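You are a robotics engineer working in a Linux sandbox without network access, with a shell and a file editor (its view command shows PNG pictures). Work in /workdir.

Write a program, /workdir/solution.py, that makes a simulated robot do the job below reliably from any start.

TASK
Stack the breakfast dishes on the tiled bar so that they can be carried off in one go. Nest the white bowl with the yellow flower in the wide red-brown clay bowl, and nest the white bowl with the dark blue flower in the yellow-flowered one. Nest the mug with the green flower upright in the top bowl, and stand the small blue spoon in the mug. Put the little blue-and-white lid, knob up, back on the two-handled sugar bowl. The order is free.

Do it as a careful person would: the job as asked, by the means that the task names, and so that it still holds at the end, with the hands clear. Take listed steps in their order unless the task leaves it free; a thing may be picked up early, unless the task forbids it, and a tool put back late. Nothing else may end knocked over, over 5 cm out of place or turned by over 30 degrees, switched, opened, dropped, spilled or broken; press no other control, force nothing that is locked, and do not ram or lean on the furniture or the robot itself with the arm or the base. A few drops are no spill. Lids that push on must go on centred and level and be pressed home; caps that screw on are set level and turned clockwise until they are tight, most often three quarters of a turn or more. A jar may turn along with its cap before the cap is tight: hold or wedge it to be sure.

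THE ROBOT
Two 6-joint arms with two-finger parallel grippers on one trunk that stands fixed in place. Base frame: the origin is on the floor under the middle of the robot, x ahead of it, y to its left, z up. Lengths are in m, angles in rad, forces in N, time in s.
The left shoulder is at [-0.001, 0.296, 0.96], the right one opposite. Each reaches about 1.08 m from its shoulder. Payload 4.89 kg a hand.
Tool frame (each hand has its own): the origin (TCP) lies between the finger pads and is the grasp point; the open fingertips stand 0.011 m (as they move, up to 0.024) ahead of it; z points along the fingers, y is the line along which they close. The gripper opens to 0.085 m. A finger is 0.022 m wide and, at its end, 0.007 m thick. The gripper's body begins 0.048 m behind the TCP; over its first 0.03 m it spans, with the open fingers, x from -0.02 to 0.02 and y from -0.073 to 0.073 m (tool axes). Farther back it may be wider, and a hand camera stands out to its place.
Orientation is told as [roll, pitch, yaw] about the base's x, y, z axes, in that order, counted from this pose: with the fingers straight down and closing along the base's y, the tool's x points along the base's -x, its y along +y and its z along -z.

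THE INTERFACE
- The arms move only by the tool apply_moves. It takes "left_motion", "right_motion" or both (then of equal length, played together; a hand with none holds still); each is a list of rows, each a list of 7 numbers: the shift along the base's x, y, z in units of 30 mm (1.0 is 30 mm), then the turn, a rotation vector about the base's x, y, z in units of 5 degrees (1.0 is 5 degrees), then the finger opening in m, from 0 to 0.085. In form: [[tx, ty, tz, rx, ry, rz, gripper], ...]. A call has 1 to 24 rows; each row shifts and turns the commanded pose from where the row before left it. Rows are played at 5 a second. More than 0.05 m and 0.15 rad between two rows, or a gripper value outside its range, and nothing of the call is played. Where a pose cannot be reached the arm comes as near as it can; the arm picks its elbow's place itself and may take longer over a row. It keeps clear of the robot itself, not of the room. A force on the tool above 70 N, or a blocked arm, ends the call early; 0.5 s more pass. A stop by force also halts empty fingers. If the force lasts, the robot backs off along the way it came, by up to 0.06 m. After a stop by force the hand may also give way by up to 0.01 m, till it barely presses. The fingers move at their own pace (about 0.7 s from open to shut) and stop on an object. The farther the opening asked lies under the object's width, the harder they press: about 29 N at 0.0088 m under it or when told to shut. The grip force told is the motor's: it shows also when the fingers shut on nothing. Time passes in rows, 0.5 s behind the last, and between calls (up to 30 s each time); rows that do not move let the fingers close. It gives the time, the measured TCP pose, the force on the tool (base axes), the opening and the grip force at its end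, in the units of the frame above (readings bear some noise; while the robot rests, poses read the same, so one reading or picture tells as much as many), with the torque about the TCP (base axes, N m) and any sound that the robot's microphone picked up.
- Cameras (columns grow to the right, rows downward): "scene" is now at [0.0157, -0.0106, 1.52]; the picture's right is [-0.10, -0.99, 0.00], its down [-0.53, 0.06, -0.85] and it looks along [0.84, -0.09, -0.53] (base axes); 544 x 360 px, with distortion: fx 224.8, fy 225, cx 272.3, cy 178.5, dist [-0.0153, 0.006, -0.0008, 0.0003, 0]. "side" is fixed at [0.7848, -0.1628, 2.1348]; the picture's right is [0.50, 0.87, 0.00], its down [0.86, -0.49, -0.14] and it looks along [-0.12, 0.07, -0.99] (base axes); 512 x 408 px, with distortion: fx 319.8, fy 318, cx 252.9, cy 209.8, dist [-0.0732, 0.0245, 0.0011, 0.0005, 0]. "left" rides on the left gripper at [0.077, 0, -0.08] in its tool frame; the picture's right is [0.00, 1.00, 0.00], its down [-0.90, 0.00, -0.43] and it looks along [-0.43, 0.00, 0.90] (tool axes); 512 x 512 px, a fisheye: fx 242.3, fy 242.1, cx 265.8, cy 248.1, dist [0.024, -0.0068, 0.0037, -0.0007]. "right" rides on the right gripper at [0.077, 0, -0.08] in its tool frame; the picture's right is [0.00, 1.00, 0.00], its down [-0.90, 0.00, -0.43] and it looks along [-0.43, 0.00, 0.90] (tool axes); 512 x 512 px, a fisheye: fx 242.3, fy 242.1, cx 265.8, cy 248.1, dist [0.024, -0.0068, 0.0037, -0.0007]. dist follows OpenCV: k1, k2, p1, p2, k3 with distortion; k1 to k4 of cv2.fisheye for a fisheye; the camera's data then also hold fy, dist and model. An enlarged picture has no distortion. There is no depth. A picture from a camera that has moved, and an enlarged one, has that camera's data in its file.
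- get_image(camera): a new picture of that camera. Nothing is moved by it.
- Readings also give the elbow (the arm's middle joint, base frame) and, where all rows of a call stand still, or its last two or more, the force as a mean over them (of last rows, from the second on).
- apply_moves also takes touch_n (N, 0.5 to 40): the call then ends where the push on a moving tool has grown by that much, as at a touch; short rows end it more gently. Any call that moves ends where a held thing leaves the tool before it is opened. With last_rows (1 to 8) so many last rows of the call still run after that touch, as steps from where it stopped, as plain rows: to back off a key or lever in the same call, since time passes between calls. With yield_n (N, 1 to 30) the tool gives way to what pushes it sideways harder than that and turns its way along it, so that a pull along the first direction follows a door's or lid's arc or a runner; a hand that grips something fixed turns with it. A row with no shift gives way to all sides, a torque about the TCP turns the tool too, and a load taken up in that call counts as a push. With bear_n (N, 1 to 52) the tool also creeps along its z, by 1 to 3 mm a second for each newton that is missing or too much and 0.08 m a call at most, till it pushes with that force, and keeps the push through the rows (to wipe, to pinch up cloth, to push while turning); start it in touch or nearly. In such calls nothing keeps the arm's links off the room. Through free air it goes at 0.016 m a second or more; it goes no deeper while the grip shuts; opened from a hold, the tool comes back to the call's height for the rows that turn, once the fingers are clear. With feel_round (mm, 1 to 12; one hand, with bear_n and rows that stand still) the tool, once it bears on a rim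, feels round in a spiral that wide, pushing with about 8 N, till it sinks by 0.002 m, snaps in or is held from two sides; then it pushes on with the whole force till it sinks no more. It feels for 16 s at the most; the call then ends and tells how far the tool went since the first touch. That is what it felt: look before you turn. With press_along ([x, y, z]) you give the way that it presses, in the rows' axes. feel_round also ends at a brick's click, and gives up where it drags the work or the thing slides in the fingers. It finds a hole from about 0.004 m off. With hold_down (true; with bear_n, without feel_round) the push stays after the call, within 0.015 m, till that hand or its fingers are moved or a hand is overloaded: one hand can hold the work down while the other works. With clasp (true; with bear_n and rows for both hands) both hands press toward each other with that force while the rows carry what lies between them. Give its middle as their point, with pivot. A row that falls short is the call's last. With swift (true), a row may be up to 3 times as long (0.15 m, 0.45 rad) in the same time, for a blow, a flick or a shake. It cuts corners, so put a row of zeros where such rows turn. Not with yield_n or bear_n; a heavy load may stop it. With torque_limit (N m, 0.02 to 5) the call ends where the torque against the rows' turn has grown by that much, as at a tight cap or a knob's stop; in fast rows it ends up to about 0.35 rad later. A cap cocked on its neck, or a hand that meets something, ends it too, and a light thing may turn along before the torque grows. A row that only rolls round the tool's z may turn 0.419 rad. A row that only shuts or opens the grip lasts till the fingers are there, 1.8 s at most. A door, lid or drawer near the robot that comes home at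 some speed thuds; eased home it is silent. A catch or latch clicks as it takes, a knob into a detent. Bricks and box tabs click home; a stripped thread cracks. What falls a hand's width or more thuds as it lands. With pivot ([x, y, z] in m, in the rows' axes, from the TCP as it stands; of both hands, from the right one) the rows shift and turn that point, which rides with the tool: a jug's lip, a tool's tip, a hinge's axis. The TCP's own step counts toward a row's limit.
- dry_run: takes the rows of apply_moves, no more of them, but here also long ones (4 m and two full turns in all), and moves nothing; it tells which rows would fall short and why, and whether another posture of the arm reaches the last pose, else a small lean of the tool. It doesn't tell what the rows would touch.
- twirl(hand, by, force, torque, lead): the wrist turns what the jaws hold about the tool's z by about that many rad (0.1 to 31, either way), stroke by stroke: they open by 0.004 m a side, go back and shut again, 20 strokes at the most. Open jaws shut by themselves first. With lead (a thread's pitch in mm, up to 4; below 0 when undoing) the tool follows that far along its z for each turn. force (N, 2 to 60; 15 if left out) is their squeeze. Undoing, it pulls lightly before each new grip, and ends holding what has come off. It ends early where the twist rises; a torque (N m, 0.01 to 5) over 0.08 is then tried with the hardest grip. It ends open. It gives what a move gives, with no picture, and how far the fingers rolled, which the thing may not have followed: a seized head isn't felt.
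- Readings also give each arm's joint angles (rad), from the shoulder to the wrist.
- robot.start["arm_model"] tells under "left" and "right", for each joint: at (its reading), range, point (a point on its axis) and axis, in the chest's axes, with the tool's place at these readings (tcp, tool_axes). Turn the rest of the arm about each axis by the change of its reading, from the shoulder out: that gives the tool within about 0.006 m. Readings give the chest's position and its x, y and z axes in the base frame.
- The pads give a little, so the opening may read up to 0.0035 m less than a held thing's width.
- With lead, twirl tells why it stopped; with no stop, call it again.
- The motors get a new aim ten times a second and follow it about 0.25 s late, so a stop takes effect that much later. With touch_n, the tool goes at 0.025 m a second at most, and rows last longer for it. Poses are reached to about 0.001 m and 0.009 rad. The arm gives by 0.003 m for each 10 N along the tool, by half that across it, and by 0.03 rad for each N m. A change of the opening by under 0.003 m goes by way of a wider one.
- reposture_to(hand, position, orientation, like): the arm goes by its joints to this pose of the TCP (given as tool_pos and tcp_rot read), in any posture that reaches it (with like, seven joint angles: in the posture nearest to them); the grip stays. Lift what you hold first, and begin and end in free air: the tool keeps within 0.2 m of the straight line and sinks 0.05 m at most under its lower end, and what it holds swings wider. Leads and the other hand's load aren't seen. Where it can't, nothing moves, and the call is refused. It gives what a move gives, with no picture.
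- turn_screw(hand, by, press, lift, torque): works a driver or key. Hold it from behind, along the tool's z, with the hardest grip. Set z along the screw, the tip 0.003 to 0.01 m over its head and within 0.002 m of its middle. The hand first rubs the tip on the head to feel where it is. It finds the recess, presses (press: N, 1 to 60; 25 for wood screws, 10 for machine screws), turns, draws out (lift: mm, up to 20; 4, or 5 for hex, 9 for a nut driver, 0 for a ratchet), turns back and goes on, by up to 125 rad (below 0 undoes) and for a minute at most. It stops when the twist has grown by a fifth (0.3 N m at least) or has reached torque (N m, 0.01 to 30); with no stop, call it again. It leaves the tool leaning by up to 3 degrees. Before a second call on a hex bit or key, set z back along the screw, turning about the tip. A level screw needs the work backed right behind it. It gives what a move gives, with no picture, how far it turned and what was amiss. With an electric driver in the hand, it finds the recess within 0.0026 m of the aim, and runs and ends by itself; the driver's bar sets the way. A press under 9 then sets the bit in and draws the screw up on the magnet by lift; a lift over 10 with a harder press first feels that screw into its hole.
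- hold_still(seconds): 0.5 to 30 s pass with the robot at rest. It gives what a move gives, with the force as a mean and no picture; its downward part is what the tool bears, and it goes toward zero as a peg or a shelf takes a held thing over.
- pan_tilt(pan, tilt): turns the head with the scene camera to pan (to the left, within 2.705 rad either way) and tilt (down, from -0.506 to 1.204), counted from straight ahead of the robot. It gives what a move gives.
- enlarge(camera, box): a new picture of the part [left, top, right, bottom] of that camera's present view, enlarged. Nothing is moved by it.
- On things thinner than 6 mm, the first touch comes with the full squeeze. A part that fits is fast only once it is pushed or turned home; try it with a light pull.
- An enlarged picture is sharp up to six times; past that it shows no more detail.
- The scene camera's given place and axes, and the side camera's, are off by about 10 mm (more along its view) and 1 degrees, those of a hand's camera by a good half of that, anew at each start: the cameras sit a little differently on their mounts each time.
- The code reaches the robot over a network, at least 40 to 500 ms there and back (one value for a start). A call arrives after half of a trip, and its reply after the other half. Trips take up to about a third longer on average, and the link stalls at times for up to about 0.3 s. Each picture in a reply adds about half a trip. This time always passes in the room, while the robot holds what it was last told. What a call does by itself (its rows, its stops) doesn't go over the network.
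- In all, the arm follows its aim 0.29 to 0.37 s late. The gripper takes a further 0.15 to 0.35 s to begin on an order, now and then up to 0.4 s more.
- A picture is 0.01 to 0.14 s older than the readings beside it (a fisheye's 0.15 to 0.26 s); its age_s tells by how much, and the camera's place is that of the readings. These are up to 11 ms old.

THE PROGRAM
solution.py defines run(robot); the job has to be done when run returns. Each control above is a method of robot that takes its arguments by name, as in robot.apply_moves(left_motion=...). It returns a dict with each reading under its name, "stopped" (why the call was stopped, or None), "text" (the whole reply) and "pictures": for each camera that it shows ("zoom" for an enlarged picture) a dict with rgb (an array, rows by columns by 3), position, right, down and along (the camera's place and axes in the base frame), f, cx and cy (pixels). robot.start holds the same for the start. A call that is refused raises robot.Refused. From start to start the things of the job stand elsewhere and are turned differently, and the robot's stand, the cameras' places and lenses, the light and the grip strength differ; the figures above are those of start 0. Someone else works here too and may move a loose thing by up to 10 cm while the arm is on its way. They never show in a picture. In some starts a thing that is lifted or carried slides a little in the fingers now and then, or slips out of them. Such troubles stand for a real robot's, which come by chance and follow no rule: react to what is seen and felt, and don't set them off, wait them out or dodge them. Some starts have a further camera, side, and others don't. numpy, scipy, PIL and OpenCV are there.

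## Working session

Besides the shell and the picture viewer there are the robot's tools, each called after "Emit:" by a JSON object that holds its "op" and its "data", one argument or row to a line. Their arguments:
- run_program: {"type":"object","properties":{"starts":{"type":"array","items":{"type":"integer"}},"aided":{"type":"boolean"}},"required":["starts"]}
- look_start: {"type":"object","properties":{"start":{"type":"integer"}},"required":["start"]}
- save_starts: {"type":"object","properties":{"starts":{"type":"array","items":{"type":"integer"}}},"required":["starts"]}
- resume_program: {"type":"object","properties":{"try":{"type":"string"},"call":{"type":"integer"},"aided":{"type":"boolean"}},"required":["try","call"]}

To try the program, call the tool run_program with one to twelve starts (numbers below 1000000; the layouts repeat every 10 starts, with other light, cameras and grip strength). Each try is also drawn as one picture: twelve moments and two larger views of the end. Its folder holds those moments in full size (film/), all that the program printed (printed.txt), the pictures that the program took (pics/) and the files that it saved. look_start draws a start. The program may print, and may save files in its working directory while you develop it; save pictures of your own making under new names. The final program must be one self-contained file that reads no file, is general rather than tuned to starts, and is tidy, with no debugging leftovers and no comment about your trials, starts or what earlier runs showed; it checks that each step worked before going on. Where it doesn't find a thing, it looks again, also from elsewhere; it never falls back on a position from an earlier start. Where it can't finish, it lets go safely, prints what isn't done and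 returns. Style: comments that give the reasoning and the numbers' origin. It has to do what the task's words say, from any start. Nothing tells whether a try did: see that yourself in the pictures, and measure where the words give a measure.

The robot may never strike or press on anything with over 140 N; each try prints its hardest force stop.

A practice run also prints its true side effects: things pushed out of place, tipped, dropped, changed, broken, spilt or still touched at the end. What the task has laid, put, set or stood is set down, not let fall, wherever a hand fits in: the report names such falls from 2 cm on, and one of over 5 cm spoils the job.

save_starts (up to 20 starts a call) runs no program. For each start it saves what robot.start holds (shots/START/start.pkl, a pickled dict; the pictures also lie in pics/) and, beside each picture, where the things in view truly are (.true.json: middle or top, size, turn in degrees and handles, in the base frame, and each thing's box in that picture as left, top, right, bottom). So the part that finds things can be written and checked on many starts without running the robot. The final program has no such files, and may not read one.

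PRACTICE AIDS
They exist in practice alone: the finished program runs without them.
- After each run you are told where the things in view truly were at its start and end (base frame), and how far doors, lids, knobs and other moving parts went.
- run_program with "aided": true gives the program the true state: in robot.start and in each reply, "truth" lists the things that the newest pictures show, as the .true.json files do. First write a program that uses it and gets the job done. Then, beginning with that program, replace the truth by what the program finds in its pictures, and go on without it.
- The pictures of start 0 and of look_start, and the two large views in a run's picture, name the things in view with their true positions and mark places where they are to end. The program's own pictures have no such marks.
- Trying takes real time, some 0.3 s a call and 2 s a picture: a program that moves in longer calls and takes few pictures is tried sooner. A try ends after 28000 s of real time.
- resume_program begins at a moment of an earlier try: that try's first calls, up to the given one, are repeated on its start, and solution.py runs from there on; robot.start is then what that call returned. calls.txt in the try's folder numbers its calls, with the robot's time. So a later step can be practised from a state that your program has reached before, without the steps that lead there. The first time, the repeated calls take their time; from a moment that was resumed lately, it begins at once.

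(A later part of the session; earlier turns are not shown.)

```bash
cd /workdir && cat src/40_shapes.py
```

```text
# ---------------------------------------------------------------------------
# What the dishes look like, and where a picture shows them
# ---------------------------------------------------------------------------
#
# Sizes (in mm) and colours (RGB as a share of the tiles' white) were measured in
# close pictures from a calibrated hand camera. A thing's frame has its origin on
# its axis, level with the surface that it stands on, and z up.

class Round:
    """A turned dish, painted in rings.

    Each row of the profile is radius, height and the mean colour of the band that
    ends there. Averaged round the axis, petals and dots become plain rings, so the
    way the dish is turned does not matter.
    """

    yaws = np.zeros(1)
    free = np.array([1, 1, 1, 1, 1, 0])

    def __init__(self, profile, mouth=None, handles=0):
        self.corners = np.array([row[:2] for row in profile]) / 1000
        self.paint = np.array([row[2] for row in profile[1:]], np.float32) @ OPPONENTS.T
        self.mouth = mouth and np.array(mouth) / 1000
        self.radius, self.height = self.corners.max(0)
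        self.reach = max(self.radius, handles / 1000)

    def probes(self, step):
        """Points and normals (sector, spoke, ring, 3) and colours (1, ring, 3), step apart."""
        spokes = 2 if step > 0.004 else 4
        along = np.r_[0, np.cumsum(np.linalg.norm(np.diff(self.corners, axis=0), axis=1))]
        at = np.arange(step / 2, along[-1], step)
        r, z, dr, dz = (np.interp(s, along, self.corners[:, k])
                        for s in (at, at + 0.0001) for k in (0, 1))
        azimuth = np.linspace(0, 2 * np.pi, 12 * spokes, endpoint=False).reshape(12, spokes, 1)

        def spun(out, up):
            return np.stack([out * np.cos(azimuth), out * np.sin(azimuth), up + 0 * azimuth], -1)

        fine = at[:, None] + step * SMEAR
        band = np.clip(np.searchsorted(along, fine) - 1, 0, len(self.paint) - 1)
        return spun(r, z), spun(z - dz, dr - r) / 0.0001, self.paint[band].mean(1)[None]

    def exposed(self, points, normals, sight):
        """How squarely each point faces the camera; 0 if the dish's own rim hides it."""
        facing = np.clip((sight * normals).sum(-1) * 3 - 0.4, 0, 1)
        if self.mouth is not None:
            radius, height = self.mouth
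            inner = (normals[..., :2] * points[..., :2]).sum(-1) <= 1e-6
            way = np.maximum(height - points[..., 2], 0) / np.maximum(sight[..., 2], 1e-3)
            crossing = np.linalg.norm(points[..., :2] + way[..., None] * sight[..., :2], axis=-1)
            facing *= ~inner | (crossing < radius) | (points[..., 2] >= height - 0.002)
        return facing

    def outline(self, margin=0.0):
        azimuth = np.linspace(0, 2 * np.pi, 24, endpoint=False)[:, None]
        r, z = self.corners[:, 0] + margin, self.corners[:, 1]
        return np.stack([r * np.cos(azimuth), r * np.sin(azimuth), z + 0 * azimuth],
                        -1).reshape(-1, 3)

    def bounds(self):
        """Points on a cylinder that holds the dish, handles and all."""
        azimuth = np.linspace(0, 2 * np.pi, 12, endpoint=False)
        return np.array([(self.reach * np.cos(a), self.reach * np.sin(a), z)
                         for a in azimuth for z in (0, self.height)])


class Spoon:
    """The flat blue spoon, x toward its bowl: 140 mm long, the bowl 40 by 28.5 mm."""

    yaws = np.radians(np.arange(0, 360, 7.5))
    free = np.ones(6)
    radius, height = 0.07, 0.004
    paint = np.array([(0.95, 0.95, 0.95), (0.22, 0.41, 0.77)], np.float32) @ OPPONENTS.T

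    def probes(self, step):
        """Lines across the handle and the bowl, and out through either end."""
        across = np.arange(-0.024, 0.0241, step)[None, :, None]
        spread = np.array([-0.002, 0.002])[:, None, None]
        lines = [((x, 0), (0, 1)) for x in (-0.06, -0.04, -0.02, 0.0, 0.02, 0.042, 0.05, 0.058)]
        lines += [((-0.07, 0), (1, 0)), ((0.07, 0), (1, 0))]
        flat = np.array([np.add(start, across * way + spread * way[::-1]) for start, way in lines])
        ways = np.array([way for _, way in lines])[:, None, None, None]
        x, y = np.moveaxis(flat[..., None, :] + step * SMEAR[:, None] * ways, -1, 0)
        handle = (x > -0.07) & (x < 0.04) & (abs(y) < np.interp(x, [-0.07, 0.03], [0.0055, 0.003]))
        bowl = np.hypot((x - 0.05) / 0.02, y / 0.01425) < 1
        points = np.concatenate([flat, np.full(flat.shape[:-1] + (1,), 0.003)], -1)
        return points, 0 * points + UP, self.paint[(handle | bowl).astype(int)].mean((1, 3))

    def exposed(self, points, normals, sight):
        return np.clip(abs((sight * normals).sum(-1)) * 6 - 0.4, 0, 1)

    def outline(self, margin=0.0):
        return np.array([(x + np.sign(x) * margin, side * (y + margin), 0.002) for side in (-1, 1)
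                         for x, y in ((-0.07, 0.006), (0.045, 0.015), (0.07, 0.009))])

    bounds = outline


# Offsets, in probe steps, over which the paint is averaged to match the picture's blur.
SMEAR = np.array([-1.0, -0.6, -0.35, -0.15, 0.0, 0.15, 0.35, 0.6, 1.0])
GLAZE = (1.1, 1.1, 1.1)


def grey(level):
    return (level,) * 3


def white_bowl(flower, ink):
    ring = np.mean([ink, ink, GLAZE], 0)
    return Round([(0, 16), (5.2, 16, ink), (11, 16, grey(0.9)), (32.3, 16, flower),
                  (36, 16, grey(0.92)), (42.3, 22, grey(0.95)), (44.3, 24, ring),
                  (48, 27.7, grey(1.0)), (71, 50.8, grey(0.97)), (75, 54.7, GLAZE),
                  (78.2, 57.7, ink), (80, 58, grey(0.9))], mouth=(79, 58))


SHAPES = {
    "clay": Round([(0, 13.5), (7, 13.5, (0.82, 0.41, 0.17)), (12, 13.5, (0.6, 0.4, 0.2)),
                   (38.5, 13.5, (0.44, 0.45, 0.22)), (46.5, 13.5, (0.7, 0.39, 0.2)),
                   (89, 46, (0.72, 0.42, 0.24)), (94.5, 50, (0.92, 0.47, 0.26)),
                   (102, 50, grey(0.76))], mouth=(94.5, 50)),
    "yellow": white_bowl(flower=(0.89, 0.75, 0.48), ink=(0.24, 0.37, 0.63)),
    "blue": white_bowl(flower=(0.5, 0.49, 0.58), ink=(0.25, 0.26, 0.42)),
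    "mug": Round([(18, 4), (29, 4, grey(0.35)), (32, 5, grey(0.22)), (33, 30, grey(0.52)),
                  (34, 60, (0.72, 0.72, 0.68)), (35.5, 91.5, (0.92, 0.92, 0.88)),
                  (39, 91.5, (1.17, 1.17, 1.14)), (39.5, 87, (1.1, 1.05, 1.0)),
                  (39.5, 81.7, (0.83, 0.47, 0.3)), (39.5, 79.7, (0.88, 0.82, 0.72)),
                  (39.3, 73.2, (0.66, 0.73, 0.62)), (39, 66, (0.91, 0.9, 0.84)),
                  (37.3, 17, (0.72, 0.73, 0.63)), (37, 10, (0.83, 0.78, 0.7)),
                  (37, 6, (0.67, 0.45, 0.35)), (36, 0, (0.7, 0.6, 0.55))],
                 mouth=(35.5, 91.5), handles=77),
    "sugar": Round([(45, 67), (45.5, 89.5, (1.1, 1.1, 1.05)), (49, 89.5, (1.3, 1.3, 1.26)),
                    (49.6, 87.8, GLAZE), (51.5, 78, (0.48, 0.5, 0.7)),
                    (53.7, 73.5, (0.26, 0.26, 0.44)), (55, 71, grey(0.95)),
                    (56.7, 66.3, (0.63, 0.62, 0.66)), (61, 54.5, GLAZE),
                    (56.3, 29, (0.58, 0.57, 0.61)), (54.5, 23, grey(0.8)),
                    (49, 10, (0.5, 0.49, 0.55))], mouth=(45.5, 89.5), handles=82),
    "lid": Round([(0, 66.5), (12, 66, grey(0.95)), (17.5, 60, grey(0.97)), (10, 53.5, grey(0.62)),
                  (8.5, 49.5, grey(0.78)), (19.3, 47, grey(1.2)), (22, 44.8, (0.42, 0.45, 0.65)),
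                  (29, 41, (0.88, 0.89, 0.98)), (33.6, 37.8, (0.68, 0.68, 0.76)),
                  (36.5, 34.6, grey(1.3)), (45.3, 17.5, (0.6, 0.61, 0.72)), (47.5, 12, grey(1.0)),
                  (47.5, 9.2, (0.4, 0.41, 0.57)), (46.5, 6, grey(0.87))]),
    "spoon": Spoon(),
}


@lru_cache(maxsize=None)
def probes(name, step):
    points, normals, paint = SHAPES[name].probes(step)
    rings = np.arange(points.shape[2])
    smooth = np.exp(-0.5 * ((rings[:, None] - rings) / 4.0) ** 2)
    return tuple(a.astype(np.float32) for a in (points, normals, paint, smooth))


def compare(name, view, poses, step, weights=None):
    """Picture against paint for each pose, along lines probed every step.

    Both lose their running mean, which leaves the rings' edges and drops shading.
    Gives the misfits, scaled so that a line's squares sum to its share of the paint
    in sight times (1 - likeness); the shares; and the weights of the probes.
    """
    points, normals, paint, smooth = probes(name, step)
    in_camera = (np.linalg.inv(view.pose) @ poses).astype(np.float32)
    local = transform(in_camera, points.reshape(-1, 3)).reshape((-1,) + points.shape)
    blur = 0.35 * step * view.focal[0] / np.median(np.linalg.norm(in_camera[:, :3, 3], axis=1))
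    found = view.sample(view.pixels_of(local), blur)
    if weights is None:
        sight = np.linalg.inv(in_camera)[:, None, None, None, :3, 3] - points
        sight /= np.linalg.norm(sight, axis=-1, keepdims=True)
        weights = found[..., 3] * SHAPES[name].exposed(points, normals, sight)
    weight = weights.mean(2)[..., None]
    seen = (found[..., :3] * weights[..., None]).mean(2) / (weight + 1e-6)
    seen, paint = (np.sqrt(weight) * (c - smooth @ (weight * c) / (smooth @ weight + 1e-6))
                   for c in (seen, paint))
    due = (paint ** 2).sum((2, 3), keepdims=True)
    power = due + (seen ** 2).sum((2, 3), keepdims=True) + 1e-6
    share = due / full_contrast(name, step)
    return (seen - paint) * np.sqrt(share / power), share.sum((1, 2, 3)), weights


@lru_cache(maxsize=None)
def full_contrast(name, step):
    points, _, paint, smooth = probes(name, step)
    edges = paint - smooth @ paint / smooth.sum(1)[:, None]
    return (edges ** 2).sum() * len(points) / len(paint)


def likeness(name, views, poses, step):
    """From 1 for a perfect match to 0 for none. Little paint in sight counts against it."""
    match = sight = 0.0
    for view in views:
        parts = [compare(name, view, poses[i:i + 500], step)[:2] for i in range(0, len(poses), 500)]
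        share = np.concatenate([share for _, share in parts])
        misfit = np.concatenate([(misfit ** 2).sum((1, 2, 3)) for misfit, _ in parts])
        match, sight = match + share - misfit, sight + share
    return match / (sight + 0.04)


def refine(name, views, start, spread, pivot=None, tries=0, steps=(0.004, 0.002, 0.001)):
    """The pose near start that fits the views best, and its likeness.

    spread gives the expected error, in m and rad, along and about the pivot's axes.
    """
    pivot = start if pivot is None else pivot
    views = [view for view in views if compare(name, view, start[None], steps[0])[1] > 0.01] or views
    spread = np.asarray(spread, float)
    axes = np.eye(6)[spread > 0]

    def poses(errors):
        return pivot @ nudge(errors * spread) @ np.linalg.inv(pivot) @ start

    error = np.zeros(6)
    if tries:
        drawn = np.random.default_rng(0).normal(size=(tries, 6)) * (spread > 0)
        drawn *= np.linspace(0, 1.3, tries)[:, None]
        error = drawn[np.argmax(likeness(name, views, poses(drawn), steps[0]))]
    for step in steps:
        # Gauss-Newton; a trial turn moves paint 50 mm off the pivot by half a step.
        delta = 0.5 * step / (spread[spread > 0] * (axes @ [1, 1, 1, 0.05, 0.05, 0.05]))
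        for _ in range(5):
            weights = [compare(name, view, poses(error[None]), step)[2] for view in views]

            def misfits(errors):
                parts = [compare(name, view, poses(errors), step, w)[0].reshape(len(errors), -1)
                         for view, w in zip(views, weights)]
                return np.hstack(parts + [0.02 * errors])

            trial = misfits(error + np.vstack([0 * axes[:1], axes.T.T * delta[:, None],
                                               -axes * delta[:, None]]))
            slope = (trial[1:1 + len(axes)] - trial[1 + len(axes):]) / (2 * delta[:, None])
            move = np.linalg.lstsq(slope.T, -trial[0], rcond=None)[0] @ axes
            options = error + np.array([0, 0.5, 1, 2, 4])[:, None] * move
            best = np.argmin((misfits(options) ** 2).sum(1))
            error = options[best]
            if best == 0:
                break
    pose = poses(error)
    return pose, likeness(name, views, pose[None], 0.002)[0]


def search(name, views, xs=SEARCH_X, ys=SEARCH_Y, height=BAR):
    """Places where the thing may stand upright, as (pose, likeness), the likeliest first."""
    shape = SHAPES[name]
    places = grid(np.arange(*xs, 0.006), np.arange(*ys, 0.006), height)
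    # Plain tiles need no close comparison: go by blue for the spoon, by pattern otherwise.
    promise = sights = 0.0
    for view in views:
        pixels = view.project(places + shape.height / 2 * UP)
        sharp, soft = view.sample(pixels), view.sample(pixels, 2)
        if name == "spoon":
            cue = sharp[..., 2] - sharp[..., 1]
        else:
            cue = np.linalg.norm((sharp - soft)[..., :3], axis=-1) + 0.25 * abs(soft[..., 2])
            cue = cv2.GaussianBlur(np.minimum(cue, 0.15), (0, 0), 0.4 * shape.radius / 0.006)
        promise, sights = promise + cue * sharp[..., 3], sights + sharp[..., 3]
    order = np.argsort(-promise / (sights + 0.5), axis=None)
    places = places.reshape(-1, 3)[order[:150 if name == "spoon" else 4000]]
    poses = (shift(*places.T)[:, None] @ turn("z", shape.yaws)).reshape(-1, 4, 4)
    score = likeness(name, views, poses, 0.006)
    found, twin = [], {"yellow": "blue", "blue": "yellow"}.get(name)
    worth_a_try = 0.5 * score.max()
    for _ in range(4):
        if score.max() <= worth_a_try:
            break
        best = poses[np.argmax(score)]
        score[np.linalg.norm(poses[:, :2, 3] - best[:2, 3], axis=1) < 0.02] = -1
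        pose, like = refine(name, views, best, [0.01, 0.01, 0, 0, 0, 0.2] * shape.free)
        # The white bowls are alike but for their colours: the better match names the bowl.
        if twin is None or like > likeness(twin, views, pose[None], 0.002)[0]:
            found.append((pose, like))
    return sorted(found, key=lambda entry: -entry[1])


AZIMUTHS = np.radians(np.arange(0, 360, 10))


def handle_evidence(view, mug):
    """For each of the AZIMUTHS, how much it looks as if the mug's handle pointed there.

    The handle's upper arc (26 by 23 mm round a point 45 mm out and 53 mm up) catches
    the light: a ridge brighter than what lies 8 mm to either side of it.
    """
    arc = np.radians(np.arange(0, 91, 10))
    frames = mug @ turn("z", (AZIMUTHS[:, None] + np.radians([-3.3, 0, 3.3])).ravel())
    cos, sin, zero = np.cos(arc), np.sin(arc), 0 * arc
    middle = transform(frames, np.c_[0.045 + 0.026 * cos, zero, 0.053 + 0.023 * sin])
    tangent = np.c_[-sin, zero, cos] @ np.swapaxes(frames[:, :3, :3], 1, 2)
    aside = np.cross(tangent, middle - view.pose[:3, 3])
    aside *= 0.008 / np.linalg.norm(aside, axis=-1, keepdims=True)
    on, one, other = (view.sample(view.project(middle + k * aside)) for k in (0, 1, -1))
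    rise = np.clip(on[..., 0] - np.maximum(one[..., 0], other[..., 0]), -0.05, 0.15)
    return (rise * on[..., 3]).mean(1).reshape(-1, 3).max(1)


def coloured_space(views, has_colour, heights):
    """Points in the air that have a certain colour from (nearly) every side."""
    xs, ys = np.arange(*SEARCH_X, 0.01), np.arange(SEARCH_Y[0], SEARCH_Y[1] + 0.1, 0.01)
    points = np.concatenate([grid(xs, ys, z) for z in heights])
    yes = no = 0
    for view in views:
        mask = has_colour(*np.moveaxis(cv2.GaussianBlur(view.colour, (0, 0), 0.7), -1, 0))
        mask = cv2.erode(cv2.dilate(np.uint8(mask), np.ones((7, 7))), np.ones((5, 5)))  # glints
        pixels = view.project(points)
        mask, clear = (cv2.remap(m, pixels, None, cv2.INTER_NEAREST) for m in (mask, view.clear))
        yes, no = yes + clear * mask, no + clear * (1 - mask)
    return points[(yes >= 2) & (no <= yes // 4)]


def find_ornaments(views):
    """The elephant and the vase, and the orchid's leaves and flowers, as two lists of posts.

    A post is an upright cylinder: x, y, radius, bottom, top.
    """
    red = coloured_space(views, lambda light, r, b: (r > 0.85 * light + 0.03) & (b > -0.55 * r),
                         BAR + np.array([0.04, 0.06, 0.08, 0.1]))
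    green = coloured_space(views, lambda light, r, b: (r < -0.02) & (b < -0.45 * light - 0.04),
                           BAR + np.array([0.23, 0.25, 0.27]))
    # The elephant, a deeper red than the bar's stripe, is 0.2 m tall.
    cells = np.unique(np.round(red[:, :2] / 0.03), axis=0) * 0.03
    solid, leafy = [(x, y, 0.022, BAR, BAR + 0.205) for x, y in cells], []
    if len(green) > 10:
        # The leaves spring from the vase. The spray of flowers arches over to the right.
        x, y, _ = np.median(green, axis=0)
        solid.append((x, y, 0.085, BAR, BAR + 0.23))
        leafy = [(x, y, 0.15, BAR + 0.23, BAR + 0.55), (x, y - 0.2, 0.11, BAR + 0.47, BAR + 0.65)]
    return solid, leafy
```

```bash
cd /workdir && cat src/50_room.py src/60_robot.py
```

```text
# ---------------------------------------------------------------------------
# Keeping clear of things
# ---------------------------------------------------------------------------

MAST = (0.0, 0.0, 0.09, BAR, 1.7)  # the post that carries the robot's head


def body_balls(hand, joints, opening):
    """Balls (x, y, z, radius) that cover the two fingers, and those that cover the rest."""
    elbow, end, wrist, tool = links_for(hand, joints)
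    gap, tip = opening / 2, fingertip(opening)
    fingers = [(0, side * (gap + out), tip - back, radius) for side in (-1, 1)
               for out, back, radius in ((0.003, 0.009, 0.011), (0.006, 0.03, 0.014))]
    hand_balls = np.array(
        fingers
        + [(0, side * (gap + 0.01), tip - 0.055, 0.02) for side in (-1, 1)]  # finger links
        + [(0, side * 0.048, -0.075, 0.026) for side in (-1, 1)]
        + [(0, 0, -z, 0.044) for z in (0.085, 0.13, 0.18)] + [(0, 0, -WRIST_TO_TCP, 0.06)]
        + [(0.082, 0, -0.097, 0.024), (0.055, 0, -0.11, 0.022), (-0.035, 0, -0.08, 0.024)])  # camera
    forearm = [elbow + t * (end - elbow) for t in (0, 0.3, 0.55, 0.8, 1)]
    centres = np.concatenate([transform(tool, hand_balls[:, :3]),
                              np.stack([f[..., :3, 3] for f in forearm + [wrist]], -2)], -2)
    radii = np.r_[hand_balls[:, 3], 0.07, 0.05, 0.05, 0.05, 0.06, 0.06]
    balls = np.concatenate([centres, 0 * centres[..., :1] + radii[:, None]], -1)
    return balls[..., :len(fingers), :], balls[..., len(fingers):, :]


def gap_between(balls, posts):
    """The least gap between any of the balls (..., n, 4) and any of the posts."""
    gap = np.full(balls.shape[:-2], 0.2)
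    x, y, z, size = np.moveaxis(balls, -1, 0)
    for post_x, post_y, radius, bottom, top in posts:
        out, over = np.hypot(x - post_x, y - post_y) - radius, np.maximum(z - top, bottom - z)
        away = np.where((out > 0) & (over > 0), np.hypot(out, over), np.maximum(out, over))
        gap = np.minimum(gap, (away - size).min(-1))
    return gap


def post_round(name, pose):
    points = transform(pose, SHAPES[name].bounds())
    middle = points[:, :2].mean(0)
    return (*middle, np.linalg.norm(points[:, :2] - middle, axis=1).max(), BAR, points[:, 2].max())


class Room:
    """What one arm has to keep clear of. Only the fingers may come near the `handled` posts."""

    def __init__(self, hand, posts, handled, leaves):
        self.hand, self.posts, self.handled, self.leaves = hand, posts, handled, leaves

    def judge(self, tools, opening, load=None):
        """For each tool pose: the joints' least margin, the least gap, and a cost of both."""
        joints = joints_for(self.hand, tools)
        margins = np.nan_to_num(np.minimum(joints - JOINT_LOW, JOINT_HIGH - joints), nan=-1)
        joints = np.nan_to_num(joints)
        fingers, rest = body_balls(self.hand, joints, opening)
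        gap = np.min([gap_between(fingers, self.posts), gap_between(rest, self.posts + self.handled),
                      (rest[..., 2] - rest[..., 3]).min(-1) - BAR + 0.005], axis=0)
        if load is not None:
            points = transform(tools, load)
            balls = np.concatenate([points, 0 * points[..., :1]], -1)
            gap = np.minimum(gap, gap_between(balls, self.posts + self.handled))
        # The orchid's bounds are generous, so they only add to the cost.
        cost = ((0.06 / (np.maximum(margins, 0) + 0.06)).sum(-1) + 0.2 * (joints[..., 4] - 1.57) ** 2
                + 0.015 / np.maximum(gap, 0.002)
                + 40 * np.maximum(0.02 - gap_between(rest, self.leaves), 0))
        return margins.min(-1), gap, cost

    def cost(self, tools, opening):
        """The mean cost of each set of poses (last axis but two); infinite if one won't do."""
        margin, gap, cost = self.judge(tools, opening)
        return np.where((margin > 0) & (gap > 0.004), cost, np.inf).mean(-1)

    def route(self, start, goal, opening, load=None, level=False):
        """A clear path of tool poses (up, across and down), or None.

        The way across follows the joints' own interpolation, which never winds a joint
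        past its stop; with `level` the load is kept from tilting on the way.
        """
        ends = np.array([start, goal])
        first, last = joints_for(self.hand, ends)
        if np.isnan(first + last).any():
            return None
        t = np.linspace(0, 1, 41)
        across = links_for(self.hand, first + t[:, None] * (last - first))[3]
        if level:
            upward = np.outer(1 - t, start[2, :3]) + np.outer(t, goal[2, :3])  # in tool axes
            upward = np.einsum("nij,nj->ni", across[:, :3, :3], upward)
            axis = np.cross(upward, UP)
            size = np.linalg.norm(axis, axis=1, keepdims=True) + 1e-9
            across = stepped(across, np.c_[0 * axis, axis / size * np.arctan2(size, upward[:, 2:])])
        straight = np.outer(1 - t, start[:3, 3]) + np.outer(t, goal[:3, 3])
        needed = min(0.008, self.judge(ends, opening, load)[1].min() - 0.002)
        best, least = None, np.inf
        for rise, ramp, curve in product((0, 0.03, 0.07, 0.12, 0.2), (0, 10), (0, 1)):
            middle = across.copy()
            middle[:, :3, 3] += (1 - curve) * (straight - middle[:, :3, 3])
            middle[:, 2, 3] = ends[:, 2, 3].max() + rise
            middle = middle[ramp:len(middle) - ramp]
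            path = np.concatenate([line(start, middle[0], 10), middle, line(middle[-1], goal, 10)])
            margin, gap, cost = self.judge(path, opening, load)
            jump = abs(np.diff(joints_for(self.hand, path), axis=0)).max()
            length = np.linalg.norm(np.diff(path[:, :3, 3], axis=0), axis=1).sum()
            total = cost.mean() + 0.3 * cost.max() + length + 3 * rise
            if margin.min() > -0.04 and gap.min() > needed and jump < 0.5 and total < least:
                best, least = path, total
        return best


# ---------------------------------------------------------------------------
# How each thing is held, and where it belongs
# ---------------------------------------------------------------------------

class Handling(NamedTuple):
    holds: list      # (tool pose in the thing's frame, its cost); round things take any azimuth
    opening: float   # of the fingers on the way in
    widths: tuple    # range of the opening read with the thing held
    release: float   # opening that lets it go
    seat: np.ndarray  # its pose in the frame of what it belongs in


def bowl_handling(depth, seat):
    # The fingers lie along the wall, which slopes by 44 degrees, and pinch the rim. Between
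    # nested walls there is little more room than the outer finger needs, hence the small
    # depth and the narrow release.
    holds = [(leaning((-0.0795, 0, 0.056), 0, np.radians(44), roll) @ shift(z=depth - 0.024), 0)
             for roll in (-np.pi / 2, np.pi / 2)]
    return Handling(holds, 0.036, (0.003, 0.009), 0.0105, shift(z=seat))


HANDLING = {
    "yellow": bowl_handling(depth=0.018, seat=0.014),
    "blue": bowl_handling(depth=0.016, seat=0.0165),
    # The wall is pinched 25 mm deep. Leaning along the wall adds reach but spoils the fit.
    "mug": Handling([(leaning((0.037, 0, 0.0915), np.pi / 2, np.radians(lean), roll),
                      abs(lean) / 40) for lean in (-26, -13, 0, 13, 26) for roll in (0, np.pi)],
                    0.032, (0.003, 0.012), 0.026, shift(z=0.016)),
    # The knob, 36 mm wide at 60 mm up, lies between the pads' ends, clear of the dome.
    "lid": Handling([(leaning((0, 0, 0.061), 0, np.radians(lean)) @ shift(x=-0.004, z=-0.018),
                      abs(lean - 35) / 60) for lean in (15, 35, 50, 62)],
                    0.06, (0.028, 0.04), 0.056, shift(z=0.084)),
    # The handle is taken 18 mm from its end with the fingertips on the bar and the camera
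    # toward the spoon's bowl. It goes into the mug bowl first, leaning by 25 degrees with its
    # tip 20 mm off the axis: nearly as it will come to rest.
    "spoon": Handling([(leaning((-0.052, 0, 0), np.pi + np.radians(skew), -np.radians(lean))
                        @ shift(x=0.011 * np.sign(lean), z=-0.0235), abs(lean) / 60 + abs(skew) / 12)
                       for lean in (-15, 0, 15, 28) for skew in (-12, -6, 0, 6, 12)],
                      0.026, (0.006, 0.016), 0.03,
                      shift(x=0.02, z=0.005) @ turn("y", np.radians(65)) @ shift(x=-0.07)),
}


# ---------------------------------------------------------------------------
# Talking to the robot
# ---------------------------------------------------------------------------

class Setback(Exception):
    """A step did not go as planned; the job takes stock and tries again."""


class Arms:
    """Moves the hands and takes their pictures."""

    def __init__(self, robot):
        self.robot, self.reply = robot, robot.start
        self.opening = {hand: min(self.width(hand), 0.085) for hand in HANDS}
        self.mount = {hand: np.eye(4) for hand in HANDS}

    def pose(self, hand):
        pose = shift(*self.reply[hand + "_tool_pos"])
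        pose[:3, :3] = Rotation.from_euler("xyz", self.reply[hand + "_tcp_rot"]).as_matrix()
        return pose @ FINGERS_DOWN

    def width(self, hand):
        return max(self.reply[hand + "_grip_width"], 0.0)

    def play(self, hand, steps, **options):
        rows = [[*map(float, step[:3] / 0.03), *map(float, np.degrees(step[3:]) / 5),
                 float(self.opening[hand])] for step in steps]
        self.reply = self.robot.apply_moves(**{hand + "_motion": rows}, **options)
        return self.reply["stopped"]

    def follow(self, hand, path, stride, touch=None):
        """Run along a path, stride metres (or three times as many radians) to the row.

        Tells whether a touch of that many newtons ended it; any other stop is a setback.
        """
        steps = step_between(path[:-1], path[1:])
        rows = np.maximum(np.linalg.norm(steps[:, :3], axis=1),
                          np.linalg.norm(steps[:, 3:], axis=1) / 3) / stride
        rows = np.r_[0, np.cumsum(rows + 1e-9)]
        at = np.interp(np.linspace(0, rows[-1], int(np.ceil(rows[-1])) + 1)[1:], rows,
                       np.arange(len(path)))
        index = np.minimum(at.astype(int), len(steps) - 1)
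        poses = stepped(path[index], (at - index)[:, None] * steps[index])
        for part in np.array_split(poses, int(np.ceil(len(poses) / 22))):
            # Two still rows let the arm, 0.35 s late, come to rest before a picture.
            part = np.concatenate([[self.pose(hand)], part, part[-1:], part[-1:]])
            stop = self.play(hand, step_between(part[:-1], part[1:]),
                             **({"touch_n": touch} if touch else {}))
            if stop and touch and "as much as was asked" in stop:
                return True
            if stop:
                raise Setback(f"the {hand} hand was stopped: {stop}")
            if np.linalg.norm(step_between(self.pose(hand), part[-1])[:3]) > 0.009:
                raise Setback(f"the {hand} hand fell short of its path")
        return False

    def slide(self, hand, goal, stride=0.012, touch=None):
        """Move in a straight line."""
        return self.follow(hand, np.array([self.pose(hand), goal]), stride, touch)

    def trim(self, hand, goal):
        """Long moves end a millimetre or two off, short ones exactly: mend what is left."""
        for _ in range(3):
            miss = step_between(self.pose(hand), goal)
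            if np.linalg.norm(miss[:3]) < 0.0005 and np.linalg.norm(miss[3:]) < 0.006:
                break
            self.slide(hand, goal, 0.005)

    def fingers(self, hand, opening):
        self.opening[hand] = opening
        self.play(hand, np.zeros((3, 6)))

    def view(self, hand, shot):
        picture, tool, width = shot
        view = View(picture, self.mount[hand])
        view.hide_fingers(tool, width)
        return view

    def shoot(self, hand):
        picture = self.robot.get_image(camera=hand)["pictures"][hand]
        return picture, self.pose(hand), self.width(hand)

    def look(self, hand):
        return self.view(hand, self.shoot(hand))

    def look_from_head(self, pan):
        self.reply = self.robot.pan_tilt(pan=pan, tilt=0.55)
        return View(self.robot.get_image(camera="scene")["pictures"]["scene"])
```

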